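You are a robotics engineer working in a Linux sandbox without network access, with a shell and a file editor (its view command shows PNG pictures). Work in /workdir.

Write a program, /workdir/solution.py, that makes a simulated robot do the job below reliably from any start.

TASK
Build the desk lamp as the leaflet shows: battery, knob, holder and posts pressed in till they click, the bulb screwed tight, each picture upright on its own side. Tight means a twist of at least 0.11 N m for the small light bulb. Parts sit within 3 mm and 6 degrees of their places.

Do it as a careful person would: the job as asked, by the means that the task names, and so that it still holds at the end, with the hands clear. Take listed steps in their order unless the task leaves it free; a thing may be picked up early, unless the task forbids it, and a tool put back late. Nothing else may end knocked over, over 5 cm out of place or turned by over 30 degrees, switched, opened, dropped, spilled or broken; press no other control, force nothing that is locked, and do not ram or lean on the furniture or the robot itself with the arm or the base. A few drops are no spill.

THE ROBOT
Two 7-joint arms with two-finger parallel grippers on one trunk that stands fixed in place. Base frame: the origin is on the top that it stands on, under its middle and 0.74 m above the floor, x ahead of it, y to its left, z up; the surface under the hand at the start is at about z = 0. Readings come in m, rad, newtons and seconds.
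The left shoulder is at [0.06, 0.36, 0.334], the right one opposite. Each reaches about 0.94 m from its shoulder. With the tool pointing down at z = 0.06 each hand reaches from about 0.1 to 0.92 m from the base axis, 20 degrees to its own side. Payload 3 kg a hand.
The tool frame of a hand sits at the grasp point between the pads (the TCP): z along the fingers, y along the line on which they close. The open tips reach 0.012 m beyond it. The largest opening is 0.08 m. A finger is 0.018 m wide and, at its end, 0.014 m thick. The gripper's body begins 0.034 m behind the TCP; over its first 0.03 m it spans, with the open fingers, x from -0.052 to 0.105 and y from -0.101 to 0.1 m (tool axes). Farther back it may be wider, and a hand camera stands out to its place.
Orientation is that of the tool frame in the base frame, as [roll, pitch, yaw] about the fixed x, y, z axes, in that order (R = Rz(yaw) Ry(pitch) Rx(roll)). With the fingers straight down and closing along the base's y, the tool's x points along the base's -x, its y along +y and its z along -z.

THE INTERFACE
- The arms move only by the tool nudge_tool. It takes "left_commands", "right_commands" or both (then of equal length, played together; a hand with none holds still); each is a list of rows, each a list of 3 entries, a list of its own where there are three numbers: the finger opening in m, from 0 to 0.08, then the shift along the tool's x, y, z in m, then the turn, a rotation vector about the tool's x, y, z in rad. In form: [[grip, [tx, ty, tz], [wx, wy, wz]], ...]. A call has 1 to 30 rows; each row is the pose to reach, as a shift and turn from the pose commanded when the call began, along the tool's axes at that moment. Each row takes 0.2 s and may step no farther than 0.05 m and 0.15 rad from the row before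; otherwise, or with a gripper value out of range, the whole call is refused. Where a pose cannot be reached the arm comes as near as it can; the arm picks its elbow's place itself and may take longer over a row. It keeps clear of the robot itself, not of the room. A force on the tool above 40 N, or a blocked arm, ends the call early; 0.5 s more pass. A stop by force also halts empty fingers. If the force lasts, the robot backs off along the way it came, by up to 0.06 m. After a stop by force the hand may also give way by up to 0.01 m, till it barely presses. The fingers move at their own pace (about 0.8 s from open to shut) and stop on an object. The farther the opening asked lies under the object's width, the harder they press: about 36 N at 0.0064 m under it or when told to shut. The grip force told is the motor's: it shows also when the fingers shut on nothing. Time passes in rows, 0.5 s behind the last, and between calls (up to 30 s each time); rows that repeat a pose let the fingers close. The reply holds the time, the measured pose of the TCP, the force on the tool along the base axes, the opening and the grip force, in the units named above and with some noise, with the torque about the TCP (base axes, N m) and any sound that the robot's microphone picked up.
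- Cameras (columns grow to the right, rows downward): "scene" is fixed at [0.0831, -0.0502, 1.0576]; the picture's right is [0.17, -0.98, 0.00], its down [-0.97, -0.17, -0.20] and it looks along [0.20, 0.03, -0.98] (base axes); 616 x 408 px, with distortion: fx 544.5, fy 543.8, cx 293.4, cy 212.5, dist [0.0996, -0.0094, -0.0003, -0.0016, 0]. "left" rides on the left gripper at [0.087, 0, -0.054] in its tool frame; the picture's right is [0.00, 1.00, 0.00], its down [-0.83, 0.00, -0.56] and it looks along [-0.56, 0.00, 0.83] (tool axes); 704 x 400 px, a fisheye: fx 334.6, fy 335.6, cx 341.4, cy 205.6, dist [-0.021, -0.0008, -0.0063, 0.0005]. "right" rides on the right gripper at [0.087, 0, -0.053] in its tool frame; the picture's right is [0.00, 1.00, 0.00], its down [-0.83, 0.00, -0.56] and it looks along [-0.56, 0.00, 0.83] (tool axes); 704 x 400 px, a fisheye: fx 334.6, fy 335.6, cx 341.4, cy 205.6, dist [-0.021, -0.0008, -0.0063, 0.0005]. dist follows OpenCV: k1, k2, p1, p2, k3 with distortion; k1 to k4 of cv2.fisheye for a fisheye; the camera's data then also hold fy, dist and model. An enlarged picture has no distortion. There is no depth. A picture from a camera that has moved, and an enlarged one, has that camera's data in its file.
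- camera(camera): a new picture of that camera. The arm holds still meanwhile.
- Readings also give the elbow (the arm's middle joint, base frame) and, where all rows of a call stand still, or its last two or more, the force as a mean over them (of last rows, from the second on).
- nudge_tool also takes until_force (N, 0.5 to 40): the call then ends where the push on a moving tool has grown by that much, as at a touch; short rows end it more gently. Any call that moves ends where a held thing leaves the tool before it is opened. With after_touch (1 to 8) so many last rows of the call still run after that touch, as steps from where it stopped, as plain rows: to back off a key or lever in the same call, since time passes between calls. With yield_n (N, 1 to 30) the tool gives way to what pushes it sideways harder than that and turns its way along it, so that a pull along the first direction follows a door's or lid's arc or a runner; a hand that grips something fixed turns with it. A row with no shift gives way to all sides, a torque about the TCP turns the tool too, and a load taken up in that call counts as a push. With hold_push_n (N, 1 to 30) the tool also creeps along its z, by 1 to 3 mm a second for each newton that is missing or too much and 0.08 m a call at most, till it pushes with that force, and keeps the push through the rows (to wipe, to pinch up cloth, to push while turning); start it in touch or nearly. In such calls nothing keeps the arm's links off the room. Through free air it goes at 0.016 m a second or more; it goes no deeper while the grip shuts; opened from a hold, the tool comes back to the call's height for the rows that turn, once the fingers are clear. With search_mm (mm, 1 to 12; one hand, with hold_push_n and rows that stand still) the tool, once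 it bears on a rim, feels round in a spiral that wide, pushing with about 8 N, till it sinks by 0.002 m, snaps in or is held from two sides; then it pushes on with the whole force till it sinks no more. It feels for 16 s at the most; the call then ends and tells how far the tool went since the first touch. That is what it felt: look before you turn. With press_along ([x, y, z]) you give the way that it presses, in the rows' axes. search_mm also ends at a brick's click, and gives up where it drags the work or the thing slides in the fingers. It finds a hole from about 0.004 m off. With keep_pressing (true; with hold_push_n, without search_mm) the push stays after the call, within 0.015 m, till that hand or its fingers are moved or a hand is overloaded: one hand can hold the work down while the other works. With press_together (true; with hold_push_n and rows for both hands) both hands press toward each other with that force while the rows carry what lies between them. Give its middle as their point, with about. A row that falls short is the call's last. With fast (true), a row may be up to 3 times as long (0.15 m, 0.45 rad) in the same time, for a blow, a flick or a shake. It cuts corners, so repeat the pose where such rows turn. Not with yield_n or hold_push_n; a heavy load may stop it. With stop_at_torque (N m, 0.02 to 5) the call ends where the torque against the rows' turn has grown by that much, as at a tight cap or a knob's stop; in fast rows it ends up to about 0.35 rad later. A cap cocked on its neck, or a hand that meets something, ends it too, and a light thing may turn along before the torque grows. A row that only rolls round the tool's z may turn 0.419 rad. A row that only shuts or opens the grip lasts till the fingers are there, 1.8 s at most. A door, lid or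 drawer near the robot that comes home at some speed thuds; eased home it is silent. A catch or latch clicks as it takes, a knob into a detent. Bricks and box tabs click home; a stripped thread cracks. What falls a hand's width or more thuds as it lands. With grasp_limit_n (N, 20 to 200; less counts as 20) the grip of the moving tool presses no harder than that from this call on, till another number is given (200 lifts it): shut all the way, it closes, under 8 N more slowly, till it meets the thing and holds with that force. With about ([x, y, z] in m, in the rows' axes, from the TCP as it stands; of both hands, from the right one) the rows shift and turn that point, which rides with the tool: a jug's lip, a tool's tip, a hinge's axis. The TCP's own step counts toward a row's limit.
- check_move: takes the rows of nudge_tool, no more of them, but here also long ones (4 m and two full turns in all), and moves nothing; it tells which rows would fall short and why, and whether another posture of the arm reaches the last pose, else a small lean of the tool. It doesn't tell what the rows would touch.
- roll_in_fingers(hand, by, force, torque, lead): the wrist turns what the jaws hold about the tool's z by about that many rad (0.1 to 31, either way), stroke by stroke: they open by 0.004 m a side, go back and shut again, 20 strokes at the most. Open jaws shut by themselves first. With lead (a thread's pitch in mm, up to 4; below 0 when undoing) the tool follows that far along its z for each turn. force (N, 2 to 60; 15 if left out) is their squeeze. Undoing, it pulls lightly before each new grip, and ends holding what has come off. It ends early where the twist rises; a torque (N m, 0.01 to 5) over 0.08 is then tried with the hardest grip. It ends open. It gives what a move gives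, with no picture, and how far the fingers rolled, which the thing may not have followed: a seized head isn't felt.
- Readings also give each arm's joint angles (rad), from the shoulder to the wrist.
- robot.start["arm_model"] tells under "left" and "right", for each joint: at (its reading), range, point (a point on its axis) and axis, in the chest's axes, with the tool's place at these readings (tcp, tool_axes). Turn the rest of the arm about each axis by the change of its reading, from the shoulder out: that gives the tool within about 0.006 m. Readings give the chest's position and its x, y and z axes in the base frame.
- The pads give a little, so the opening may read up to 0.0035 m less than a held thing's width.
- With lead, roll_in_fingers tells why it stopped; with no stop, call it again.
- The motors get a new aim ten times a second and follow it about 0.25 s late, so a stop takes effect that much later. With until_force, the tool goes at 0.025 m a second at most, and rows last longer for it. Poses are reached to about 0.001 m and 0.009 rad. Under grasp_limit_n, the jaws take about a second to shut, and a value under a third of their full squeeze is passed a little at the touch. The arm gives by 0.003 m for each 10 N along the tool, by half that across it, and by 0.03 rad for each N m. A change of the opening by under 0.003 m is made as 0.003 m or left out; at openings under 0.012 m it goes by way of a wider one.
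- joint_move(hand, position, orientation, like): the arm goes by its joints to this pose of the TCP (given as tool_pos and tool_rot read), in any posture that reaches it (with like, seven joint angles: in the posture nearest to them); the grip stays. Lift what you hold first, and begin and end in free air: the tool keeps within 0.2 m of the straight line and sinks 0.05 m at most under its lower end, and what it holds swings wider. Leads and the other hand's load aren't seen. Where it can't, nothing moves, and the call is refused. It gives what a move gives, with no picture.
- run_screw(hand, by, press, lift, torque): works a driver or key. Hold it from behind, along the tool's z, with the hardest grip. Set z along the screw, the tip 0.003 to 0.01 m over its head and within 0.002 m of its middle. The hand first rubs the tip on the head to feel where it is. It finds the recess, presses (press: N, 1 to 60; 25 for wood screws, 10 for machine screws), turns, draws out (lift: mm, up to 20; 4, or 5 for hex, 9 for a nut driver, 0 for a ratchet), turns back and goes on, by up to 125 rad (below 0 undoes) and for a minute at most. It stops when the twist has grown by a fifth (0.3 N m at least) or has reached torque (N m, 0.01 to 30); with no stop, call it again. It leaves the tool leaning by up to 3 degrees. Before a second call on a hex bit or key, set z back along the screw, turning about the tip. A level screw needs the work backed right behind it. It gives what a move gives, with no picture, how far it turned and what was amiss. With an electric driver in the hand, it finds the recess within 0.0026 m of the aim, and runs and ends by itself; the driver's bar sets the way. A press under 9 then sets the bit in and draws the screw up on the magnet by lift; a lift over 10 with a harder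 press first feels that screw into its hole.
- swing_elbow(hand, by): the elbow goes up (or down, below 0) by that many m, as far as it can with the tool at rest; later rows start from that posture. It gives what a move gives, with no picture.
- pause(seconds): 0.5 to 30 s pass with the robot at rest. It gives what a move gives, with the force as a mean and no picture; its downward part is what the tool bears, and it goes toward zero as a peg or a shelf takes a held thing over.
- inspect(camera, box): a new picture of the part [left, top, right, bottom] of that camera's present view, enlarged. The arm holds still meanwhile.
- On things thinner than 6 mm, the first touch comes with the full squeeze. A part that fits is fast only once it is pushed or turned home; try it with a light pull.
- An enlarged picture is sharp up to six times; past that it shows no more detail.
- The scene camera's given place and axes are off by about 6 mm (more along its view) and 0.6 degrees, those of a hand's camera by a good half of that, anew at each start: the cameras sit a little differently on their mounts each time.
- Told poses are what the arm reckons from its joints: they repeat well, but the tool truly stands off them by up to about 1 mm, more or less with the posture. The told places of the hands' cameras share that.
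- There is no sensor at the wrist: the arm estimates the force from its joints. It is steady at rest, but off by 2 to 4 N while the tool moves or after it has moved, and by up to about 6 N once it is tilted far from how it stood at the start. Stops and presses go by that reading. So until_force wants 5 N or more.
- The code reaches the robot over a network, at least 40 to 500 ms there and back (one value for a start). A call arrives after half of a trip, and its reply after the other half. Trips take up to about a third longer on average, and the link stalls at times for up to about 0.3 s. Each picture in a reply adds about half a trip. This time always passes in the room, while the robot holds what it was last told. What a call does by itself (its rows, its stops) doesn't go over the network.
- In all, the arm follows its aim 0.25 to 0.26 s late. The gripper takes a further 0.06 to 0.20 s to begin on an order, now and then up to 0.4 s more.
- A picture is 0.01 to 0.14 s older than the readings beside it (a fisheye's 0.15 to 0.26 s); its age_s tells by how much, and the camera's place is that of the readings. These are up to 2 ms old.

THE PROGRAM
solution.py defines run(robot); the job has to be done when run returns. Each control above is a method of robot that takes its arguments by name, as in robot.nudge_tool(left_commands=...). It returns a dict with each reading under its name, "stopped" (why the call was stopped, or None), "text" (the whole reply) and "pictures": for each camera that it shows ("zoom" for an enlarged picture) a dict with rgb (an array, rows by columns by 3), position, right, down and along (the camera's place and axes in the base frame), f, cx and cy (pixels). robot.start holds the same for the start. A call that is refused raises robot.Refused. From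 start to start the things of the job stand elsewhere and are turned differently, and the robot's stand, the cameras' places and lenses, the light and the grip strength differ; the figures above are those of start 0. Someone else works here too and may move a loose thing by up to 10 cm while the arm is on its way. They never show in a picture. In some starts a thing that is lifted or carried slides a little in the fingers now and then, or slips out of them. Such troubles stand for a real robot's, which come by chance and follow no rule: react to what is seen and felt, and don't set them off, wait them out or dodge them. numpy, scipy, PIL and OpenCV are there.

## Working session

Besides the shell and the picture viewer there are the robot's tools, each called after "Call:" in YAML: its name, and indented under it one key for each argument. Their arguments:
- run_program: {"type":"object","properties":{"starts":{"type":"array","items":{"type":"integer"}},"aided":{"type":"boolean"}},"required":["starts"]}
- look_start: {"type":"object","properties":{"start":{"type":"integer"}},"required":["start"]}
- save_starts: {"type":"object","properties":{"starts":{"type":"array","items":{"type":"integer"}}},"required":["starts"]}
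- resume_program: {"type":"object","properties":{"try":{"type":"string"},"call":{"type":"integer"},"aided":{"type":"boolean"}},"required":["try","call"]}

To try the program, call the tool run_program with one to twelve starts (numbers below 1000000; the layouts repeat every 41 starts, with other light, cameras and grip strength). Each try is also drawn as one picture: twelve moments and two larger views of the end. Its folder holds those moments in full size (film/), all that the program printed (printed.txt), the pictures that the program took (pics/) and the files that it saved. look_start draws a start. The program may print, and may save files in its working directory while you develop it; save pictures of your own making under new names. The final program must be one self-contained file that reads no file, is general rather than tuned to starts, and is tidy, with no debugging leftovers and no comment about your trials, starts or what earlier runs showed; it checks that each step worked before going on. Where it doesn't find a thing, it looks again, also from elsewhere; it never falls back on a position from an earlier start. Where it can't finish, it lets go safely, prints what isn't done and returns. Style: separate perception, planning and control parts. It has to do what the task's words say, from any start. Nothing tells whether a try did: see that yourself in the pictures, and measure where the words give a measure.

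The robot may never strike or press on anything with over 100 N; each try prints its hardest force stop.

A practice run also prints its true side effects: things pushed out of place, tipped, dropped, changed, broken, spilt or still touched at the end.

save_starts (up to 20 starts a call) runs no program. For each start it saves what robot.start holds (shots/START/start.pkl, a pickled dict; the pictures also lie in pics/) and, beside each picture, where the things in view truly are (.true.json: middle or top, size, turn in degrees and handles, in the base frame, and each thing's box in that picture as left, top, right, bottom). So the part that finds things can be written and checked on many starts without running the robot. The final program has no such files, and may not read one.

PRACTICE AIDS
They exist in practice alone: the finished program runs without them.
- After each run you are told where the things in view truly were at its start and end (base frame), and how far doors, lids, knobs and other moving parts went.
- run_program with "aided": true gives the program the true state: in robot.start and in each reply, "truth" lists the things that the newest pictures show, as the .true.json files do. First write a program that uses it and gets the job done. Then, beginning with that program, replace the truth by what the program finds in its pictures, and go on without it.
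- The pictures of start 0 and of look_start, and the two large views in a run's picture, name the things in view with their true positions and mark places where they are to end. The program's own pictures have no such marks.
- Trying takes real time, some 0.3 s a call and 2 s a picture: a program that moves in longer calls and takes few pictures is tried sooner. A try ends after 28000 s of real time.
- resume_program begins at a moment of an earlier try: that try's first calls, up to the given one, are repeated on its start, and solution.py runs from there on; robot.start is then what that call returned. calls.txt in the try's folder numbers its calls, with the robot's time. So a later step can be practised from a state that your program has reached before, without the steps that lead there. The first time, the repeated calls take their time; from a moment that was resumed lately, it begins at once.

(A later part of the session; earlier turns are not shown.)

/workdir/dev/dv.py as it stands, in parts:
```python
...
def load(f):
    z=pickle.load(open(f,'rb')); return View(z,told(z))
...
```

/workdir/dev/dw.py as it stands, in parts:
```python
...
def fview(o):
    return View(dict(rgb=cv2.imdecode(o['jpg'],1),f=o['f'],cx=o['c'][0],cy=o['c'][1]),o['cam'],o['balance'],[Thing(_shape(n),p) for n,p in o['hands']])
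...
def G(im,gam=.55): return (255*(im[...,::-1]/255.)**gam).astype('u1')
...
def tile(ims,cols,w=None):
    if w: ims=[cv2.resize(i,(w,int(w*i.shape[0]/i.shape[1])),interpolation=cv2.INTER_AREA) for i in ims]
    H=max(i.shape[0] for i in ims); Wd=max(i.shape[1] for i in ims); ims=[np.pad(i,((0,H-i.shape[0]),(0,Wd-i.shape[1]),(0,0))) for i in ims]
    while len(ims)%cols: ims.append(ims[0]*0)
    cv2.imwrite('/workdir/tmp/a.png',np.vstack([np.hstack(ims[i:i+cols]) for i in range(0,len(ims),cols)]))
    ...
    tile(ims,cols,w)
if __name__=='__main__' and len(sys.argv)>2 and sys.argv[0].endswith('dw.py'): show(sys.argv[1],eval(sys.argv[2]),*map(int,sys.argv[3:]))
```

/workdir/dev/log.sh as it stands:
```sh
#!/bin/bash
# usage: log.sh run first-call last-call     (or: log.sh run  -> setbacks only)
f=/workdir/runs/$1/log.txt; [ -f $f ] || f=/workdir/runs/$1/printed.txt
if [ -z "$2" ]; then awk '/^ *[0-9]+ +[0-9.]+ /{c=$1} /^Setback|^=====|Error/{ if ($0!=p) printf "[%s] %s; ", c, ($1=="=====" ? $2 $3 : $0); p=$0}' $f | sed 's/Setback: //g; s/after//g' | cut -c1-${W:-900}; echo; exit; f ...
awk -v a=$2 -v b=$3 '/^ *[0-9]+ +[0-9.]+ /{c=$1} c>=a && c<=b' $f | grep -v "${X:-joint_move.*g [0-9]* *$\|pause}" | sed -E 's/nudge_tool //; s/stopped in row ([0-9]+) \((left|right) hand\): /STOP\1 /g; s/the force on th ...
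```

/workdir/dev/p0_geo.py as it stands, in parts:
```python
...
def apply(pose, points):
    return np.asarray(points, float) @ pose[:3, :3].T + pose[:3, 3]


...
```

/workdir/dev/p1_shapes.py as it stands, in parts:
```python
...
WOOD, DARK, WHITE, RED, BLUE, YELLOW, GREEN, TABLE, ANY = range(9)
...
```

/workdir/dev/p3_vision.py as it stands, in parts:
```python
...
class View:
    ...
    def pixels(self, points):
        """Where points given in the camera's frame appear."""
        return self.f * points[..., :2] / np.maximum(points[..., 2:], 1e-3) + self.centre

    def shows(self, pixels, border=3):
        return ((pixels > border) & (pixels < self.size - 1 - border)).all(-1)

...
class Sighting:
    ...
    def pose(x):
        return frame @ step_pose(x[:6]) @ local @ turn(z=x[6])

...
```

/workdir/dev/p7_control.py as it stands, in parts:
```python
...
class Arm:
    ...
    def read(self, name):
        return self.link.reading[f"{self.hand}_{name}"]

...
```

```bash
cd /workdir/dev; ./log.sh 037_start44 209 372 | cut -c1-190 | grep -v "joint_move\| pause " | head -120
```

```text
 study score 0.80 at [338.94 180.5 8.5 ] z axis [-0. 0. -1.] 6s
 fit 20 (call 192) study BATTERY match 0.93 moved [1.18 1.6 -0. -0. 0. 6.4]
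 fit 21 (call 200) study BATTERY match 0.70 moved [1.18 1.6 -0. -0. 0. 6.4]
 fit 22 (call 205) study BATTERY match 0.72 moved [1.18 1.6 -0. -0. 0. 6.4]
 fit 23 (call 210) study BATTERY match 0.49 moved [1.18 1.6 -0. -0. 0. 6.4]
 211 502.9 travel right [368.2 216.6 197.9] F [-0.4 0.6 -1.4] Mz 0.00 w 60.2 g 0 rows 2 [-3.1 -0.46 -59.9 -0. -0. -0. ] 
 215 519.1 travel left [338.8 180.7 73.8] F [0.9 1.9 0.5] Mz -0.02 w 0.0 g 32 rows 6 [-0. -0. 140. -0. 0. 0.] {'uf': 10.0} 
 216 520.6 pick left [338.7 180.7 73.8] F [1. 2. 0.3] Mz -0.03 w 60.3 g 0 rows 1 [0. -0. 0. -0. 0. 0.] 
 fit 24 (call 218) locate BATTERY match 0.94 moved [0.32 -0.3 0.0 0.5 0.1 -4.4]
 219 523.6 close_on left [338.8 179.9 49.6] F [1. 1.1 0.8] Mz -0.01 w 60.3 g 0 rows 1 [-0.02 0.8 24.7 -1.1 0.3 2.4] {'uf': 8.0} 
 221 527.8 close_on left [340.3 179.7 13.8] F [-1.2 0.6 1.2] Mz -0.12 w 60.3 g 0 rows 12 [0.55 0.3 35.7 -1.1 0.3 2.4] {'uf': 8.0} 
 222 529.5 close_on left [340.3 179.6 13.9] F [-0.9 0.8 1.5] Mz -0.14 w 47.7 g 41 rows 1 [-0. 0. 0. 0. -0. -0.] 
 224 532.1 pick left [339.7 180.1 58.7] F [0.5 0.8 0. ] Mz -0.01 w 47.7 g 41 rows 4 [0.01 -0.0 -45. 0. -0. -0. ] 
 225 535.1 travel left [339.5 180. 298.7] F [1.2 1.3 -0.9] Mz -0.15 w 47.7 g 41 rows 9 [0.08 -0.1 -240. 0. -0. -0. ] 
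 228 544.7 travel left [459.5 138.5 230.9] F [1.4 0.8 -1.8] Mz -0.33 w 47.7 g 41 rows 4 [-95. 31.22 0.0 0. -0. 0. ] {'uf': 10.0} 
 230 547.1 hand_over left [460.3 79.1 229.9] F [2.1 1. -2.9] Mz -0.48 w 47.7 g 41 rows 3 [-0.51 -0.1 59.8 -1.2 0.3 -0.2] 
 233 554.4 travel right [459.7 0.4 230.4] F [-0.8 0.1 0. ] Mz 0.19 w 60.2 g 0 rows 3 [-18.87 56.9 0.0 0. -0. -0. ] {'uf': 10.0} 
 234 555.2 hand_over right [459.6 0.4 230.5] F [-1. 0.1 0. ] Mz 0.17 w 60.2 g 0 rows 1 [0. 0. 0. 0. -0. -0.] 
 fit 25 (call 236) gauge BATTERY match 0.45 moved [6.62 -0.2 -5.4 -0.7 167.8 1.3 ]
 fit 26 (call 237) taker BATTERY match 0.30 moved [4.69 0.2 1.5 -2.2 151.5 4.3]
 238 559.9 travel right [459.4 -0.2 290.5] F [-1. -0.5 0.8] Mz 0.26 w 60.2 g 0 rows 3 [18.87 -56.9 -0.0 0. -0. -0. ] 
 241 565.0 travel left [460. 78.3 250.1] F [2.6 1.2 -2.4] Mz -0.57 w 47.7 g 41 rows 1 [19. -6.24 -0. 0. 0. -0. ] 
 243 570.3 travel left [459.6 13.5 167.3] F [2.5 0.3 -3.4] Mz -0.35 w 47.7 g 41 rows 4 [-79.72 -0.4 6.7 0. -0. 0. ] {'uf': 10.0} 
 245 572.7 hand_over left [459.6 -46. 161.3] F [2.8 0.6 -2.1] Mz -0.63 w 47.7 g 41 rows 3 [-0.55 -0.2 59.8 0.9 -0.4 -1.2] 
 248 582.1 travel right [460.3 -119.8 175.5] F [-1.1 1.5 1.4] Mz 0.21 w 60.2 g 0 rows 5 [-0.22 -119.5 10.0 0. -0. -0. ] {'uf': 10.0} 
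 249 582.9 hand_over right [460.2 -119.8 175.6] F [-1.1 1.4 1.4] Mz 0.22 w 60.2 g 0 rows 1 [-0. 0. 0. 0. -0. -0.] 
 fit 27 (call 251) gauge BATTERY match 0.45 moved [-0.14 0.0 0.0 1.2 -3.1 0.5]
 fit 28 (call 252) taker BATTERY match 0.42 moved [-6.3 0.15 10.1 2.9 -50.6 3.3]
 253 587.7 travel right [459.5 -119.9 295.6] F [-0.8 0.4 0.9] Mz 0.28 w 60.2 g 0 rows 4 [0.22 119.5 -10.0 0. -0. -0. ] 
 258 594.9 hand_over left [459.9 -36.8 169.6] F [3.4 0.2 -1.4] Mz -0.53 w 47.7 g 41 rows 3 [0.35 -0.2 60.3 1.9 1.0 -0.0] 
 261 604.3 travel right [459.8 -120. 173.8] F [-0.5 -0.1 0.1] Mz 0.31 w 60.2 g 0 rows 5 [3.77 -119.7 6.8 -0. 0. -0. ] {'uf': 10.0} 
 262 605.1 hand_over right [459.6 -120. 173.6] F [-0.5 -0.1 -0.1] Mz 0.29 w 60.2 g 0 rows 1 [0. 0. -0. -0. 0. -0.] 
 fit 29 (call 264) gauge BATTERY match 0.34 moved [0.33 -0.0 -5.5 2.4 -104.0 3.4]
 fit 30 (call 265) gauge BATTERY match 0.39 moved [7.05 -0.0 1.4 7.0 148.9 -0.1]
 fit 31 (call 265) gauge BATTERY match 0.39 moved [5.8 -0.11 1.1 7.4 -128.5 0.3 ]
 fit 32 (call 265) gauge BATTERY match 0.36 moved [-3.94 -0.0 0.4 2.9 15.9 -1.0]
 fit 33 (call 265) gauge BATTERY match 0.34 moved [2.76 0.0 -6.1 -1.5 -18.6 3.7]
 fit 34 (call 265) gauge BATTERY match 0.34 moved [-0.01 -0.3 -1.0 -3.2 -198.1 4.6]
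 fit 35 (call 265) gauge BATTERY match 0.32 moved [-6.75 -0.1 0.2 -2.2 -178.1 10.0]
 fit 36 (call 266) taker BATTERY match 0.45 moved [-0.71 0.0 4.9 -4.9 -11.7 -7.2]
 267 612.7 close_on right [460.3 -94.2 165.5] F [-2.6 0.2 -0.2] Mz 0.01 w 37.2 g 0 rows 2 [-0.6 -6.68 25.7 -114.1 -1.1 2.0] {'uf': 8.0} 
 269 616.9 close_on right [460.7 -59.9 167.2] F [-0.9 0. 0.9] Mz 0.25 w 37.2 g 0 rows 12 [-0.04 -0.0 34.7 1.8 -1.1 0.9] {'uf': 8.0} 
 270 617.9 close_on right [460.7 -59.8 167.5] F [-0.7 -0.3 1.4] Mz 0.28 w 25.4 g 41 rows 1 [0. -0. 0. -0. -0. 0.] 
 272 620.1 let_go left [460.2 -36.4 169.6] F [2.2 -0.4 0.5] Mz -0.45 w 58.8 g 0 rows 1 [-0. 0. -0. -0. -0. -0.] 
 273 621.3 let_go left [460.1 24. 172.6] F [1.8 1.2 -2. ] Mz -0.41 w 58.8 g 0 rows 3 [-0. 0. -60. -0. -0. -0.] 
 274 623.0 travel left [459.8 23.7 252.9] F [2.3 -0.3 -2. ] Mz -0.40 w 58.8 g 0 rows 3 [79.85 -1.8 -4.5 -0. -0. -0. ] 
 277 629.2 travel right [460.2 -59.2 308. ] F [-1.2 0.7 1. ] Mz 0.20 w 25.4 g 41 rows 5 [-3.77 139.7 8.1 -0. -0. 0. ] 
 280 640.5 travel right [310.5 42.6 85.4] F [0. 0.7 -0.4] Mz 0.04 w 25.4 g 41 rows 5 [-0.27 -0.3 120. 0. 0. 0. ] {'uf': 10.0} 
 281 642.2 travel right [310. 42.2 225.9] F [0.2 1.2 -1. ] Mz -0.04 w 25.4 g 41 rows 5 [0.31 0.4 -140. 0. 0. 0. ] 
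 283 648.5 travel right [310.7 42.2 85.2] F [0. 2.6 0.4] Mz -0.04 w 25.4 g 41 rows 5 [-0.27 -0.3 120. 0. 0. 0. ] {'uf': 10.0} 
 fit 37 (call 285) locate BASE match 0.82 moved [0.55 -0.4 0.2 1.5 -0.5 -1.9]
 fit 38 (call 286) gauge BATTERY match 0.66 moved [-3.58 -0.3 4.5 3.1 -5.9 -1.8]
 287 651.8 line_up right [312. 45.4 72.7] F [0. 1.9 -0.4] Mz 0.03 w 25.4 g 41 rows 1 [2.74 0.8 12.5 -3.8 5.6 -0.9] {'uf': 8.0} 
 fit 39 (call 289) locate BASE match 0.83 moved [0.15 0.0 0.3 1.3 -1.4 1.4]
 fit 40 (call 290) gauge BATTERY match 0.65 moved [0.01 0. -0.0 -0.3 1.2 -0.8 ]
 291 654.9 line_up right [312. 44.5 64.8] F [0.5 0.9 -0.6] Mz -0.02 w 25.4 g 41 rows 1 [-0.57 -0.1 8.0 -0.4 -1.7 0.3] {'uf': 8.0} 
 292 658.8 hook_in right [313.1 44.5 55.5] F [0.3 -0.9 -0.1] Mz 0.02 w 25.4 g 41 rows 16 [-0.08 1.4 10.0 0. 0. -0. ] {'uf': 16.0} 
 294 660.7 hook_in right [312.9 44.4 55.4] F [0.6 -0.1 1.3] Mz -0.04 w 25.4 g 41 rows 1 [0.25 -0.2 0.0 1.5 4.2 2.4 ] 
 295 662.5 lower right [312.9 44.5 54.1] F [-1.9 0.2 1.7] Mz 0.00 w 25.4 g 41 rows 7 [-0.08 -0.0 10.6 0. 0. -0. ] {'uf': 8.0} STOP5 force
 297 664.4 relax right [312.9 44.5 54.1] F [-2.2 0.5 1.7] Mz -0.01 w 25.4 g 41 rows 1 [-0. -0. 0. 0. 0. 0.] 
 298 665.7 draw_back right [313. 45.9 54.4] F [-0.1 -4.3 3.2] Mz -0.13 w 25.4 g 41 rows 3 [2.4 0.01 0.0 0. 0. 0. ] 
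 299 669.1 insert right [313.3 47.2 43.9] F [-4.4 -7.4 27.5] Mz -0.22 w 25.4 g 41 rows 14 [-0.23 -0.1 19.5 0. 0. 0. ] {'uf': 32.0} 
 301 671.1 relax right [313.4 47.2 43.9] F [-2.4 -0.4 3.3] Mz -0.19 w 25.4 g 41 rows 1 [0.43 0.4 -9.3 -4.0 1.9 4.0] 
 fit 41 (call 303) gauge BATTERY match 0.51 moved [-0.92 0.0 -3.4 5.9 -14.9 1.5]
 304 674.0 let_go right [313.1 47.3 42.9] F [-1.6 0.8 0.3] Mz -0.16 w 36.3 g 0 rows 1 [0. -0. -0. 0. 0. 0.] 
 305 675.2 let_go right [313.1 47.6 102.8] F [-1.2 0.2 -0.1] Mz 0.01 w 36.3 g 0 rows 3 [0.84 0.6 -59.9 0. 0. 0. ] 
 307 677.2 return_to right [313.9 46.8 104.3] F [-0.7 1.4 0.1] Mz 0.07 w 36.3 g 0 rows 1 [-0.47 0.3 -1.3 0. -0. 0. ] 
 fit 42 (call 309) locate BASE match 0.80 moved [-0.21 2.6 0.4 1.1 -1.2 -18.8]
 310 679.5 press_home right [307.8 48.6 89.7] F [-0.6 1.1 0.2] Mz -0.09 w 36.3 g 0 rows 1 [0.75 -6.3 14.8 0. -0. 0. ] 
 311 680.7 press_home right [307.7 48.6 89.7] F [-0.5 1.1 0.1] Mz -0.09 w 0.0 g 29 rows 1 [0. 0. 0. 0. -0. 0.] 
 313 684.5 press_home right [306.9 48.3 49.8] F [-1.6 1. 1.2] Mz 0.02 w 0.0 g 30 rows 2 [-0.91 -0.5 42.3 0. -0. 0. ] {'uf': 8.0} STOP2 force
 314 686.1 draw_back right [307.9 52.9 49.9] F [-1. 0.2 1. ] Mz -0.09 w 0.0 g 30 rows 5 [4.8 0.08 0.0 -0. -0. 0. ] 
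 316 689.5 press_home right [308. 53.2 49.9] F [0.2 1.2 1.7] Mz -0.08 w 0.0 g 29 rows 8 [-0.04 -0.8 14.0 2. -0. 0. ] {'uf': 32.0} STOP8 force
 317 690.7 press_home right [307.7 52.1 99.1] F [-1.4 0.9 0.1] Mz -0.14 w 0.0 g 30 rows 3 [0.45 0.5 -50. -0. -0. -0. ] 
 318 692.1 press_home right [307.6 52.3 99. ] F [-1.5 0.8 0.3] Mz -0.16 w 40.0 g 0 rows 1 [-0. 0. 0. -0. -0. -0.] 
 fit 43 (call 320) locate BASE match 0.80 moved [0.01 0.0 0.4 1.2 -0.3 0.2]
 fit 44 (call 321) confirm BATTERY match 0.56 moved [1.23 -0.0 2.6 -12.3 0.9 7.1]
 322 694.9 return_to right [312.7 47.5 104.3] F [-0.3 -0.4 0.1] Mz -0.10 w 40.0 g 0 rows 1 [-4.74 6.1 -4.8 1. 5. 0.0] 
 fit 45 (call 324) locate BASE match 0.80 moved [-0.25 0.0 0.3 1.5 -0.3 0.1]
 325 697.2 press_home right [307.8 48.7 89.2] F [-0.4 0. -0.1] Mz 0.16 w 40.0 g 0 rows 1 [0.34 -5.3 14.6 -7. -5. -0.0] 
 326 698.6 press_home right [307.5 48.3 89.2] F [-0.4 0.5 -0.3] Mz 0.13 w 0.0 g 32 rows 1 [0. 0. 0. 0. -0. 0.] 
 328 702.4 press_home right [307.5 48.6 49.8] F [-0.9 -0.7 0.7] Mz 0.04 w 0.0 g 31 rows 2 [-0.68 -0.6 41.7 2.0 -1.9 -2.0] {'uf': 8.0} STOP2 force
 329 704.0 draw_back right [308.6 52.8 49.9] F [0.3 0. 0.4] Mz -0.03 w 0.0 g 32 rows 5 [4.8 0.07 0.0 0. -0. 0. ] 
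 331 707.3 press_home right [308.6 52.9 49.8] F [0.7 0.4 1.7] Mz 0.13 w 0.0 g 32 rows 8 [0.45 -0.8 14.0 0. -0. 0. ] {'uf': 32.0} STOP7 force
 332 708.3 press_home right [308.8 51.9 99.6] F [0.5 0.5 -1. ] Mz 0.03 w 0.0 g 32 rows 2 [0.25 0.6 -50. 0. 0. 0. ] 
 333 709.5 press_home right [308.9 52. 99.4] F [0.4 0.4 -1. ] Mz 0.03 w 40.0 g 0 rows 1 [0. -0. 0. 0. 0. 0.] 
 fit 46 (call 335) locate BASE match 0.80 moved [0.19 0.2 0.3 2.3 -0.4 -0.6]
 fit 47 (call 336) confirm BATTERY match 0.54 moved [1.12 -0.1 2.7 -12.8 2.2 6.4]
 337 712.5 return_to right [313.5 47.2 103.8] F [-0.9 0.5 -0.2] Mz 0.06 w 40.0 g 0 rows 1 [-4.52 4.8 -4.4 2.0 7.0 -0.9] 
 fit 48 (call 339) locate BASE match 0.80 moved [0.03 -0.0 0.4 2.5 -0.5 0.3]
 340 714.8 press_home right [307.7 48.7 89.4] F [-0.5 0.5 -0.1] Mz 0.04 w 40.0 g 0 rows 1 [0.71 -6.1 14.4 3.0 -1.9 -1.0] 
 341 716.0 press_home right [307.8 48.6 89.5] F [-0.4 0.5 -0.1] Mz 0.02 w 0.0 g 32 rows 1 [0. -0. 0. 0. -0. 0.] 
 343 719.7 press_home right [307.3 48.7 49.8] F [-0.8 0.5 1. ] Mz -0.11 w 0.0 g 32 rows 2 [-0.82 -0.2 41.9 -4.9 -1.9 -1.0] {'uf': 8.0} STOP2 force
 344 721.4 draw_back right [307.7 53.7 50. ] F [-0.9 0.6 -0.8] Mz -0.02 w 0.0 g 32 rows 5 [4.8 0.08 0.0 -0. -0. -0. ] 
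 346 724.7 press_home right [308. 53.8 49.8] F [0.5 -0.1 3.3] Mz -0.10 w 0.0 g 32 rows 8 [-0.22 -0.3 14.1 0. -2. -0.0] {'uf': 32.0} STOP8 force
 347 726.0 press_home right [307.6 52.7 99.6] F [-1.7 0.8 -1.5] Mz 0.05 w 0.0 g 33 rows 3 [0.35 0.6 -49.9 0. -0. -0. ] 
 348 727.2 press_home right [307.8 53.7 99.3] F [-0.8 1.2 -1.6] Mz 0.05 w 40.0 g 0 rows 1 [0. 0. 0. 0. -0. -0.] 
 fit 49 (call 350) locate BASE match 0.80 moved [0.09 0.0 0.4 1.9 -0.5 0.2]
 fit 50 (call 351) confirm BATTERY match 0.56 moved [1.23 -0.0 2.6 -13.6 -0.4 8.2]
Setback: the battery stands proud
 352 730.9 travel right [308.3 53.4 159.3] F [0.2 1.1 -0.5] Mz -0.01 w 40.0 g 0 rows 2 [0.42 0.7 -59.9 0. -0. -0. ] 
 355 741.1 travel right [312.7 46.8 97.8] F [0.3 0.6 -0.3] Mz 0.10 w 40.0 g 0 rows 5 [0.2 0.04 100. 0. -0. -0. ] {'uf': 10.0} 
 356 742.2 pick right [312.7 46.8 97.7] F [0.4 0.5 -0.2] Mz 0.11 w 60.1 g 0 rows 1 [-0. 0. 0. 0. -0. -0.] 
 fit 51 (call 358) locate BATTERY match 0.41 moved [0.78 -0.7 -1.1 0.1 0.5 14.3]
 360 745.8 close_on right [313.2 45.7 71.3] F [0.1 -0.3 -0.1] Mz -0.01 w 38.0 g 0 rows 2 [0.81 -1.0 26.3 -3.7 -2.1 -15.5 ] {'uf': 8.0} 
 362 749.9 close_on right [314. 46.6 36.4] F [-0.6 -0.2 -0.5] Mz -0.03 w 38.0 g 0 rows 12 [0.04 -0.5 34.9 6.4 -1.0 -0.5] {'uf': 8.0} 
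 363 751.2 close_on right [313.9 46.6 36.4] F [-1.3 0.3 -0.2] Mz -0.06 w 25.7 g 41 rows 1 [0. 0. 0. -0. 0. -0.] 
 365 753.7 pick right [314.1 45.6 81. ] F [0.3 0.7 -4.7] Mz 0.04 w 25.7 g 41 rows 4 [-0.09 0.0 -45. -0. 0. -0. ] 
 366 755.7 travel right [312.9 45.4 221.5] F [-2.1 -0.2 -4.5] Mz -0.08 w 25.7 g 41 rows 5 [-0.29 0.0 -140. -0. 0. -0. ] 
 368 763.5 travel right [313.1 47.6 80.8] F [0. -0.1 -3. ] Mz -0.01 w 25.7 g 41 rows 6 [0.97 0.5 140. -0. 0. 0. ] {'uf': 10.0} 
 fit 52 (call 370) locate BASE match 0.21 moved [0.37 1.6 0.0 1.7 0.4 6.1]
Setback: the base isn't where it was
 372 767.4 travel right [312.3 47.5 220.8] F [-0.3 1.1 -3.7] Mz -0.12 w 25.7 g 40 rows 5 [-0.97 -0.5 -140. -0. 0. 0. ] 
```

```bash
cd /workdir/dev; python3 dw.py 037_start44 "[24,25,26,27,28,36,38,40,41,44,51,52]" 4 420
```

```text
(no output)
```

View /workdir/tmp/a.png

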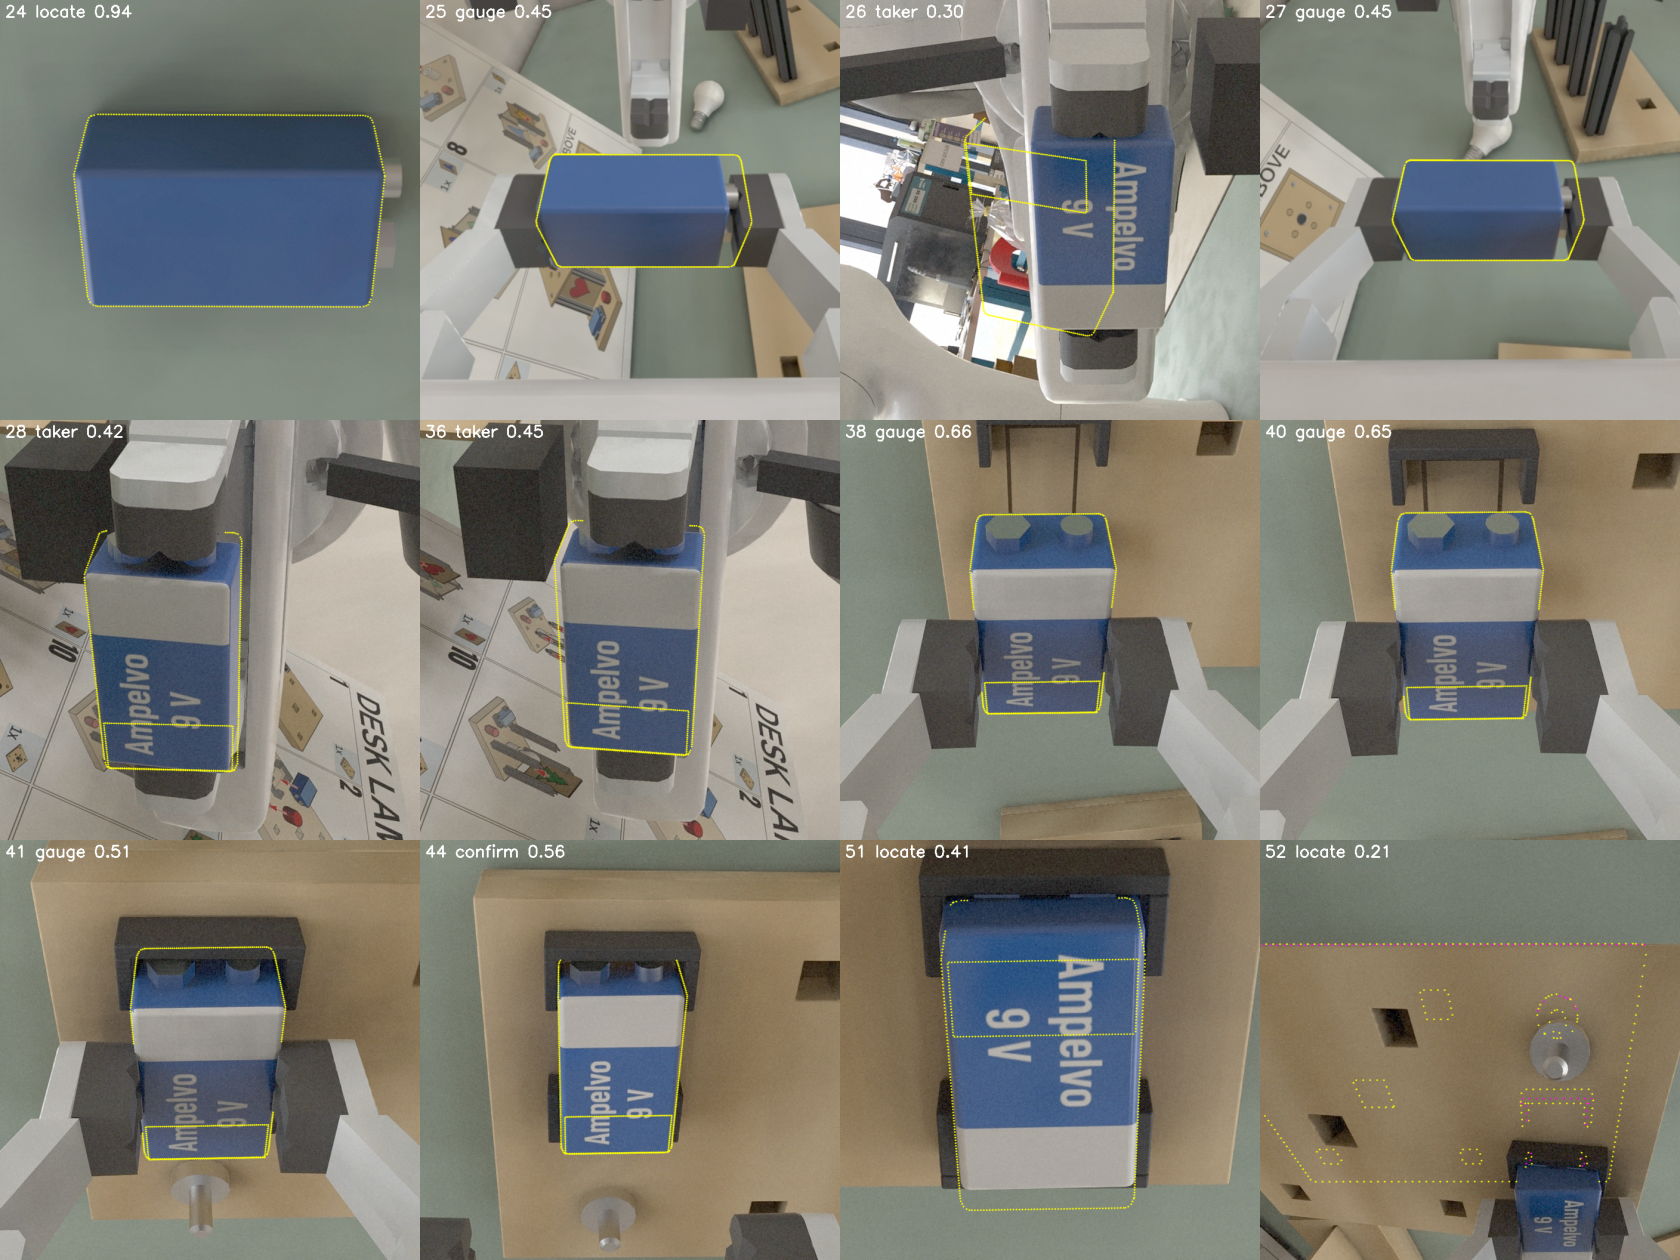

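```bash
cd /workdir/dev; cat p3_vision.py; sed -n 1,146p p1_shapes.py | grep -n "class Shape" -A75 | cut -d- -f2- | head -100
```

```text
# ======================================================================================
# Perception: pictures, their colours, and fitting shapes to them
# ======================================================================================

# Mean and spread of log(red / green), log(blue / green) and log brightness, each less the table's.
TINTS = [(TABLE, (0.0, -0.01, -0.05), (0.035, 0.06, 0.4)), (TABLE, (0.05, -0.08, -0.4), (0.04, 0.06, 0.3)),
         (WHITE, (0.14, 0.07, 0.25), (0.045, 0.08, 0.4)), (WOOD, (0.33, -0.25, -0.05), (0.07, 0.09, 0.4)),
         (DARK, (0.14, 0.08, -1.0), (0.08, 0.15, 0.25)), (DARK, (0.3, -0.15, -1.6), (0.2, 0.3, 0.4)),
         (RED, (1.1, 0.0, -0.6), (0.3, 0.12, 0.5)), (BLUE, (-0.3, 0.6, -0.5), (0.2, 0.17, 0.5)),
         (GREEN, (-0.6, -0.68, -0.3), (0.2, 0.15, 0.5)), (YELLOW, (0.35, -1.3, -0.4), (0.12, 0.4, 0.6))]


def contrast(change):
    """The size of a change in red, green and blue; a change of hue counts for more than one of brightness."""
    return np.sqrt(change.mean(-1) ** 2 + 4 * change.var(-1))


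class View:
    """An enlarged (distortion-free) picture with the pose of its camera: x right, y down, z ahead.

    `balance` is the table's tint in this camera; `hands` are the robot's own parts that may be in the way."""

    def __init__(self, picture, pose, balance=None, hands=()):
        self.rgb, self.pose, self.hands = picture["rgb"], pose, list(hands)
        self.f, self.centre = picture["f"], np.array([picture["cx"], picture["cy"]])
        self.size = np.array(self.rgb.shape[1::-1])
        self._blurred = {}
        self.balance = self._table_tint() if balance is None else balance

    def blurred(self, sigma):
        if sigma not in self._blurred:
            self._blurred[sigma] = cv2.GaussianBlur(self.rgb.astype(np.float32), (0, 0), sigma)
        return self._blurred[sigma]

    def _tints(self):
        red, green, blue = np.log(self.blurred(1.5) + 4).transpose(2, 0, 1)
        return np.stack([red - green, blue - green, (red + green + blue) / 3])

    def _table_tint(self):
        tints = self._tints()[:, ::4, ::4].reshape(3, -1)
        return np.median(tints[:, tints[0] < np.percentile(tints[0], 55)], axis=1)

    @cached_property
    def colours(self):
        tints = self._tints()
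        cost = [sum(((t - float(zero + m)) / s) ** 2 + 2 * math.log(s) for t, zero, m, s in zip(tints, self.balance, mean, spread))
                for _, mean, spread in TINTS]
        return np.array([colour for colour, _, _ in TINTS], np.uint8)[np.argmin(cost, axis=0)]

    def edge_maps(self, width):
        """For normals at 0, 45, 90 and 135 degrees: how clear an edge lies within about `width` px of each pixel."""
        image, maps = np.log(self.blurred(1.5) + 12), []
        down, across = np.gradient(image, axis=(0, 1))
        for angle in np.arange(4) * math.pi / 4:
            slope = contrast(math.cos(angle) * across + math.sin(angle) * down)
            near = cv2.dilate(slope ** 2 / (slope ** 2 + 0.02 ** 2), np.ones((int(width) | 1,) * 2, np.uint8))
            maps.append(cv2.GaussianBlur(near, (0, 0), width / 2))
        return np.array(maps)

    def colours_at(self, pixels):
        x, y = np.moveaxis(np.clip(pixels.round().astype(int), 0, self.size - 1), -1, 0)
        return self.colours[y, x]

    def pixels(self, points):
        """Where points given in the camera's frame appear."""
        return self.f * points[..., :2] / np.maximum(points[..., 2:], 1e-3) + self.centre

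    def shows(self, pixels, border=3):
        return ((pixels > border) & (pixels < self.size - 1 - border)).all(-1)

    def hidden(self, points, things):
        """Which of the points (room frame) lie behind one of the things or the hands."""
        return np.any([thing.hides(self.pose[:3, 3], points) for thing in [*things, *self.hands]], axis=0)

    def flattened(self, centre, count, pitch, things=()):
        """The colours on a level grid of 2 * count + 1 points a side, rows along y.

        It holds ANY where tall things are in the way, and where low ones account for the colour."""
        steps = np.arange(-count, count + 1) * pitch
        points = centre + np.stack([*np.meshgrid(steps, steps), np.zeros((len(steps),) * 2)], -1).reshape(-1, 3)
        pixels = self.pixels(apply(inv(self.pose), points))
        colours, seen = self.colours_at(pixels), self.shows(pixels)
        for thing in [*things, *self.hands]:
            doubted = seen & ((colours == thing.shape.main_colour) | (thing.corners[:, 2].max() > 0.05))
            seen[doubted] = ~thing.hides(self.pose[:3, 3], points[doubted])
        return np.where(seen, colours, ANY).reshape(len(steps), -1)


class Evidence:
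    """What a view shows beyond the known things, on a coarse grid of its pixels."""

    STEP = 4

    def __init__(self, view, known):
        self.view, self.colours = view, view.colours[::self.STEP, ::self.STEP].ravel()
        brightness, red = view.blurred(1.5)[::self.STEP, ::self.STEP].sum(-1).ravel(), self.colours == RED
        self.colours = np.where(red & (brightness < 0.45 * np.percentile(np.r_[brightness[red], 0], 60)), DARK, self.colours)
        pixels = np.stack(np.meshgrid(*[np.arange(0, size, self.STEP) for size in view.size]), -1)
        self.columns, rays = pixels.shape[1], (pixels.reshape(-1, 2) - view.centre) / view.f
        far = apply(view.pose, np.c_[rays, np.ones(len(rays))])
        self.depth, self.expected = np.ones(len(rays)), np.full(len(rays), TABLE)
        for thing in [*known, *view.hands]:
            entries = thing.entries(view.pose[:3, 3], far)
            nearer = np.flatnonzero(entries.min(1) < self.depth)
            self.depth[nearer] = entries[nearer].min(1)
            self.expected[nearer] = np.array([solid.colour for solid in thing.shape.solids])[entries[nearer].argmin(1)]

    def votes(self, points, allowed):
        """For points in the room, each with the colours it may show: 1 where it shows one, -1 where not, 0 where it is hidden.

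        A colour that a known thing accounts for counts for less."""
        seen = apply(inv(self.view.pose), points)
        pixels = self.view.pixels(seen)
        x, y = np.moveaxis((np.clip(pixels, 0, self.view.size - self.STEP) / self.STEP).round().astype(int), -1, 0)
        at = y * self.columns + x
        colours = self.colours[at]
        votes = np.where(allowed[np.arange(len(allowed)), colours], np.where(colours == self.expected[at], 0.4, 1), -1)
        return votes * (self.view.shows(pixels) & (seen[..., 2] < self.depth[at] + 0.005))

    def support(self, shape, poses):
        """How well the colours bear a shape out at each of the poses, from -1 to 1, and how much its marks add to that."""
        points, facing, allowed = shape.probes
        votes = self.votes(points @ poses[:, :3, :3].transpose(0, 2, 1) + poses[:, None, :3, 3], allowed)
        eyes = unit(np.einsum("ni,nij->nj", self.view.pose[:3, 3] - poses[:, :3, 3], poses[:, :3, :3]))
        on_mark = facing.any(1)
        marks = (votes * (eyes @ facing.T > 0.2)).sum(1) / max(on_mark.sum() / max(len(np.unique(facing, axis=0)) - 1, 1), 1)
        body = votes[:, ~on_mark]
        return body.sum(1) / (0.7 * (body != 0).sum(1) + 0.3 * body.shape[1]), marks


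@dataclass
class Outline:
    """Samples of a shape's visible edges: in the shape's frame, in the picture, and what lies inside them."""
    points: np.ndarray
    pixels: np.ndarray
    normals: np.ndarray
    edge: np.ndarray
    colour: np.ndarray
    rim: np.ndarray

    @property
    def weights(self):
        """What each sample counts for in a match: more on the rim, and more if its direction is rare."""
        weight = np.where(self.rim, 1, 0.3)
        weight = weight / ((self.normals @ self.normals.T) ** 8 @ weight + 10)
        return weight / (weight.sum() + 0.1)


def outline(view, shape, pose, blockers=(), count=400):
    """The outline of a shape whose pose is given in the camera's frame."""
    eye = inv(pose)[:3, 3]
    a, b = shape.edges[:, 0], shape.edges[:, 1]
    front = np.einsum("ij,ikj->ik", eye - a, shape.edges[:, 2:]) > 0
    rim = front[:, 0] != front[:, 1]
    edges = np.flatnonzero(rim | (front[:, 0] & shape.sharp))
    ends = view.pixels(apply(pose, shape.edges[edges, :2]))
    length = np.minimum(np.linalg.norm(ends[:, 1] - ends[:, 0], axis=1), 3000)
    total = np.cumsum(length)
    at = np.arange(1, total[-1], min(max(total[-1] / count, 2.5), 12))
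    which = np.searchsorted(total, at)
    edge = edges[which]
    points = b[edge] + ((total[which] - at) / length[which])[:, None] * (a[edge] - b[edge])
    seen = apply(pose, points)
    pixels = view.pixels(seen)
    keep = view.shows(pixels) & (seen[:, 2] > 0.02)
    keep[keep] = ~shape.hides(eye, points[keep]) & ~view.hidden(apply(view.pose, seen[keep]), blockers)
    edge, points, pixels = edge[keep], points[keep], pixels[keep]
    along = unit(view.pixels(apply(pose, points + 1e-4 * unit(b[edge] - a[edge]))) - pixels)
    normals = along[:, ::-1] * (1, -1)
    inward = view.pixels(apply(pose, points + 1e-4 * unit(shape.inside[edge] - points))) - pixels
    normals *= np.where((inward * normals).sum(1) > 0, -1, 1)[:, None]
    return Outline(points, pixels, normals, edge, shape.colour[edge], rim[edge])


def find_edges(view, line, reach):
    """For each sample of an outline: how far outward the picture's edge lies (px), and how clear it is."""
    step = max(1.0, reach / 8)
    steps = np.arange(-math.ceil(reach / step) - 3, math.ceil(reach / step) + 4) * step
    image = view.blurred(0.7 if step < 2 else 1.5 if step < 4 else 3.0)
    places = line.pixels[:, None] + steps[:, None] * line.normals[:, None]
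    sideways = 2 * step * line.normals[:, None, ::-1] * (1, -1)
    profile = sum(cv2.remap(image, (places + k * sideways).astype(np.float32), None, cv2.INTER_LINEAR,
                            borderMode=cv2.BORDER_REPLICATE) for k in (-1, 0, 1)) / 3
    slope = contrast((profile[:, 2:] - profile[:, :-2]) / (profile.mean((1, 2), keepdims=True) + 12))
    before, here, after = slope[:, 1:-3], slope[:, 2:-2], slope[:, 3:-1]
    own = (view.colours_at(places) == line.colour[:, None]) | (line.colour == ANY)[:, None]
    suits = np.where(own[:, :-6], 1, 0.4) * np.where(own[:, 6:] & line.rim[:, None], 0.6, 1)
    clear = suits * here ** 2 / (here ** 2 + 0.05 ** 2) * ((here >= before) & (here > after))
    merit = clear * np.sqrt(here) * np.exp(-0.7 * (steps[3:-3] / reach) ** 2)
    best, rows = merit.argmax(1), np.arange(len(merit))
    before, here, after = before[rows, best], here[rows, best], after[rows, best]
    fine = np.clip(0.5 * (after - before) / np.maximum(2 * here - before - after, 1e-6), -0.5, 0.5)
    return steps[3:-3][best] + fine * step, clear[rows, best]


@dataclass
class Sighting:
    """A shape in a view. `place` gives its pose in the camera's frame for the unknowns of a fit."""
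    view: View
    shape: Shape
    place: object
    blockers: list = field(default_factory=list)

    def edges(self, x, reach):
        """The outline, the picture's edges within `reach` (m) of it, and that reach in px."""
        pose = self.place(x)
        line = outline(self.view, self.shape, pose, self.blockers)
        if len(line.points) < 8:
            return None
        window = float(np.clip(reach * self.view.f / apply(pose, line.points)[:, 2].mean(), 2.0, 60.0))
        return (line, *find_edges(self.view, line, window), window)

    def match(self, x):
        """How well the picture bears the shape out, from 0 to 1."""
        found = self.edges(x, 1.0 * MM)
        if found is None:
            return 0.0
        line, offset, clear, window = found
        return float(line.weights @ (clear / (1 + (offset / (0.5 * window)) ** 4)))


def match_of(view, shape, pose, blockers=()):
    return Sighting(view, shape, lambda _: inv(view.pose) @ pose, blockers).match(None)


def likeliest(view, thing, poses, count):
    """Of many poses near a thing's own, the few distinct ones that lay its outline best on the picture's edges."""
    line = outline(view, thing.shape, inv(view.pose) @ thing.pose, count=250)
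    seen = inv(view.pose) @ poses
    pixels = view.pixels(line.points @ seen[:, :3, :3].transpose(0, 2, 1) + seen[:, None, :3, 3])
    x, y = np.moveaxis(np.clip(pixels.round().astype(int), 0, view.size - 1), -1, 0)
    facing = np.round(np.arctan2(*line.normals.T[::-1]) * 4 / math.pi).astype(int) % 4
    scores, best = view.edge_maps(5)[facing, y, x] @ line.weights, []
    for _ in range(count):
        best.append(int(np.argmax(scores)))
        scores[np.abs(pixels - pixels[best[-1]]).max((1, 2), initial=0) < 15] = -1
    return poses[best]


def adjust(sightings, spread, reaches):
    """Finds the unknowns (zero, give or take `spread`) that lay the sighted shapes on the pictures' edges.

    `reaches` are the distances (m) within which edges are looked for, round by round."""
    spread = np.asarray(spread, float)
    x = np.zeros(len(spread))
    for reach in reaches:
        found = [(s, *edges) for s in sightings if (edges := s.edges(x, reach))]
        for _ in range(3):
            gram, pull = np.diag(spread ** -2), -x / spread ** 2
            for s, line, offset, clear, window in found:
                def miss(at):
                    moved = s.view.pixels(apply(s.place(at), line.points)) - line.pixels
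                    return offset - (moved * line.normals).sum(1)
                now = miss(x)
                jac = np.stack([(now - miss(x + d)) * 1e5 for d in 1e-5 * np.eye(len(x))], 1)
                weight = clear * np.where(line.rim, 1, 0.4) / (1 + (now / (0.35 * window)) ** 2) ** 2 / window ** 2
                gram += jac.T @ (jac * weight[:, None])
                pull += jac.T @ (now * weight)
            x = x + np.linalg.solve(gram, pull)
    return x


def narrowing(reach):
    """Reaches for `adjust`, from the given one down to a fine one."""
    return np.geomspace(reach, 0.45 * MM, 3 + int(math.log(max(reach / MM, 1)) / 0.5))


def refine(views, thing, frame, spread, reach, blockers=()):
    """Fits a thing that may be off by `spread`: along and about the frame's axes, then about its own z.

    Returns its pose and how well it matches."""
    local = inv(frame) @ thing.pose

    def pose(x):
        return frame @ step_pose(x[:6]) @ local @ turn(z=x[6])

    sightings = [Sighting(view, thing.shape, lambda x, back=inv(view.pose): back @ pose(x), blockers) for view in views]
    x = adjust(sightings, np.maximum(spread, 1e-6), narrowing(reach))
    return pose(x), max(s.match(x) for s in sightings)


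def silhouette(view, thing, centre, count, pitch):
    """The thing's colours as they would show on the grid of `View.flattened`; TABLE beside it."""
    eye, out = view.pose[:3, 3], np.full((2 * count + 1,) * 2, TABLE, np.uint8)
    for piece in thing.shape.pieces:
        rays = apply(thing.pose, piece.points) - eye
        if isinstance(piece, Mark) and rays[0] @ thing.pose[:3, :3] @ piece.normal > 0:
            continue
        level = eye[:2] + rays[:, :2] * (centre[2] - eye[2]) / np.minimum(rays[:, 2:], -0.02)
        corners = (16 * ((level - centre[:2]) / pitch + count)).round().astype(np.int32)
        cv2.fillPoly(out, [corners if isinstance(piece, Mark) else cv2.convexHull(corners)], piece.colour, cv2.LINE_8, 4)
    return out


def search(view, shape, stances, around, radius, blockers=()):
    """Slides the shape, in each stance (a pose at the origin), over the picture near a place.

    Returns (score, pose) for each stance, best first; a score of 1 means that all colours agree."""
    pitch = max(shape.radius / 40, radius / 70, 0.6 * MM)
    count, slide = int(1.45 * shape.radius / pitch) + 4, int(radius / pitch)
    maps, found = {}, []
    for stance in stances:
        middle = apply(stance, shape.middle)
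        centre = np.array([*around[:2], round(min(middle[2], 0.02), 2)])
        if centre[2] not in maps:
            flat = view.flattened(centre, count + slide, pitch, blockers)
            maps[centre[2]] = {c: np.where(flat == ANY, 0.4, flat == c).astype(np.float32) for c in shape.colours}
        pose = shift(*(centre - middle)[:2]) @ stance
        drawn = silhouette(view, Thing(shape, pose), centre, count, pitch)
        body = (drawn != TABLE).astype(np.uint8)
        halo = cv2.dilate(body, np.ones((9, 9), np.uint8)) - body
        areas = {c: max(int((drawn == c).sum()), 1) for c in maps[centre[2]]}
        score = 0
        for colour, area in areas.items():
            weights = (drawn == colour) * area ** -0.3 / sum(a ** 0.7 for a in areas.values())
            weights = weights - (colour == shape.main_colour) * 0.8 * halo / max(halo.sum(), 1)
            score = score + cv2.matchTemplate(maps[centre[2]][colour], weights.astype(np.float32), cv2.TM_CCORR)
        _, best, _, at = cv2.minMaxLoc(score)
        found.append((best, shift(*(np.array(at) - slide) * pitch) @ pose))
    return sorted(found, key=lambda f: -f[0])
59:class Shape:
    """Solids and marks, with their edges tabled.

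    `bulk` lists the boxes that others must keep out of; `kind` is the shape that this one is built on."""

    def __init__(self, *pieces, bulk=None, kind=None):
        self.pieces, self.kind = pieces, kind or self
        self.solids = [p for p in pieces if isinstance(p, Solid)]
        self.points = np.vstack([p.points for p in self.solids])
        self.main_colour, self.colours = pieces[0].colour, {p.colour for p in pieces} - {ANY}
        self.low, self.high = self.points.min(0), self.points.max(0)
        self.middle = (self.low + self.high) / 2
        self.radius = float(np.linalg.norm(self.points - self.middle, axis=1).max())
        self.corners = box(*zip(self.low, self.high))
        self.bulk = [np.array(b) * MM for b in bulk] if bulk else [self.corners]
        self.planes = np.vstack([p.planes for p in self.solids])
        self.first_plane = np.cumsum([0] + [len(p.planes) for p in self.solids[:-1]])
        self.edges = np.array([e for p in pieces for e in p.edges]).reshape(-1, 4, 3)
        self.inside = np.array([p.points.mean(0) for p in pieces for _ in p.edges]).reshape(-1, 3)
        self.colour = np.array([p.colour for p in pieces for _ in p.edges], int)
        self.sharp = np.einsum("ij,ij->i", self.edges[:, 2], self.edges[:, 3]) < 0.5

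    def entries(self, eye, points):
        """At what share of the way from the eye to each point (shape's frame) each solid is met; infinite if it isn't."""
        start = self.planes[:, :3] @ eye + self.planes[:, 3] + 0.08 * MM
        rate = (points - eye) @ self.planes[:, :3].T
        crossing = -start / np.where(np.abs(rate) < 1e-12, 1e-12, rate)
        enter = np.maximum.reduceat(np.where(rate < 0, crossing, 0), self.first_plane, axis=1)
        leave = np.minimum.reduceat(np.where(rate < 0, 1, crossing), self.first_plane, axis=1)
        return np.where(enter < np.minimum(leave, 1), enter, np.inf)

    def hides(self, eye, points):
        return np.isfinite(self.entries(eye, points)).any(1)

    @cached_property
    def probes(self):
        """Points spread through the solids and over the marks; for each, the way it faces and the colours it may show."""
        rng, rows = np.random.default_rng(0), []
        pieces = [piece for piece in self.pieces if piece.colour != ANY]
        sizes = np.array([np.linalg.norm(np.ptp(piece.points, axis=0)) for piece in pieces]) ** 1.5
        for piece, size in zip(pieces, sizes):
            count, centre = 8 + int(120 * size / sizes.sum()), piece.points.mean(0)
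            first, second = piece.points[rng.integers(len(piece.points), size=(2, count))]
            if isinstance(piece, Mark):
                points, facing, colours = centre + rng.uniform(0.2, 0.75, (count, 1)) * (first - centre), piece.normal, [piece.colour]
            else:
                points, facing, colours = first + rng.uniform(size=(count, 1)) * (second - first), np.zeros(3), list(self.colours)
            rows += [(point - 0.7 * MM * unit(point - centre), facing, np.isin(range(ANY), colours)) for point in points]
        return [np.array(column) for column in zip(*rows)]


@dataclass
class Thing:
    shape: Shape
    pose: np.ndarray

    @property
    def middle(self):
        return apply(self.pose, self.shape.middle)

    @property
    def corners(self):
        return apply(self.pose, self.shape.corners)

    def entries(self, eye, points):
        """As `Shape.entries`, in the room's frame."""
        ahead, back = self.middle - eye, inv(self.pose)
        near = ahead @ ahead - np.maximum(unit(points - eye) @ ahead, 0) ** 2 < self.shape.radius ** 2
        shares = np.full((len(points), len(self.shape.solids)), np.inf)
        if near.any():
            shares[near] = self.shape.entries(apply(back, eye), apply(back, points[near]))
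        return shares

    def hides(self, eye, points):
        return np.isfinite(self.entries(eye, points)).any(1)
```

```bash
cd /workdir/dev; cat > t_wide.py <<'EOF'
import sys
args=sys.argv[1:]
sys.argv=['x']; exec(open('dw.py').read().split("if __name__")[0])
def wides(run):
    out=[]
    with open(f'/workdir/runs/{run}/wide.pkl','rb') as f:
        while True:
            try: out.append(pickle.load(f))
            except EOFError: return out
PAL={TABLE:(90,90,90),WHITE:(255,255,255),WOOD:(90,150,200),DARK:(0,0,0),RED:(0,0,255),BLUE:(255,0,0),GREEN:(0,255,0),YELLOW:(0,255,255)}
def cim(v):
    lut=np.zeros((16,3),'u1')
    for k,c in PAL.items(): lut[k]=c
    return lut[v.colours]
def crop(v,p,r=.13):
    px=v.pixels(apply(inv(v.pose),np.array([p])))[0]; R=int(r*v.f/np.linalg.norm(v.pose[:3,3]-p))
    if not v.shows(px[None])[0]: return None
    out=[]
    for im in (G(v.rgb,.7),cim(v)):
        im=np.pad(im,((R,R),(R,R),(0,0))); x,y=px.astype(int); out.append(cv2.resize(im[y:y+2*R,x:x+2*R],(280,280)))
    return np.vstack(out)
if __name__=='__main__' and args:
    ims=[]
    for a in args:
        run,lo,hi,x,y=a.split(','); n=0
        for o in wides(run):
            if int(lo)<=o['call']<=int(hi) and n<3:
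                c=crop(fview(o),np.array([int(x),int(y),10])*1e-3)
                if c is not None: cv2.putText(c,'%s %d'%(run[-2:],o['call']),(4,16),0,.6,(255,255,255),2); ims.append(c); n+=1
    tile(ims,6)
EOF
python3 t_wide.py 037_start45,1337,1400,426,217 037_start42,1400,1485,264,-140 037_start42,2085,2147,270,218 037_start47,1825,1887,543,-34; grep -h "leads" ../runs/037_start45/log.txt | tail -6
```

```text
     leads [[497.0, 261.0]] 4s
     leads [[497.0, 262.0], [234.0, 298.0]] 5s
     leads [[498.0, 262.0], [233.0, 298.0]] 5s
     leads [[497.0, 262.0], [235.0, 298.0]] 5s
     leads [[451.0, 162.0]] 8s
     leads [[405.0, 298.0], [427.0, 217.0]] 5s
```

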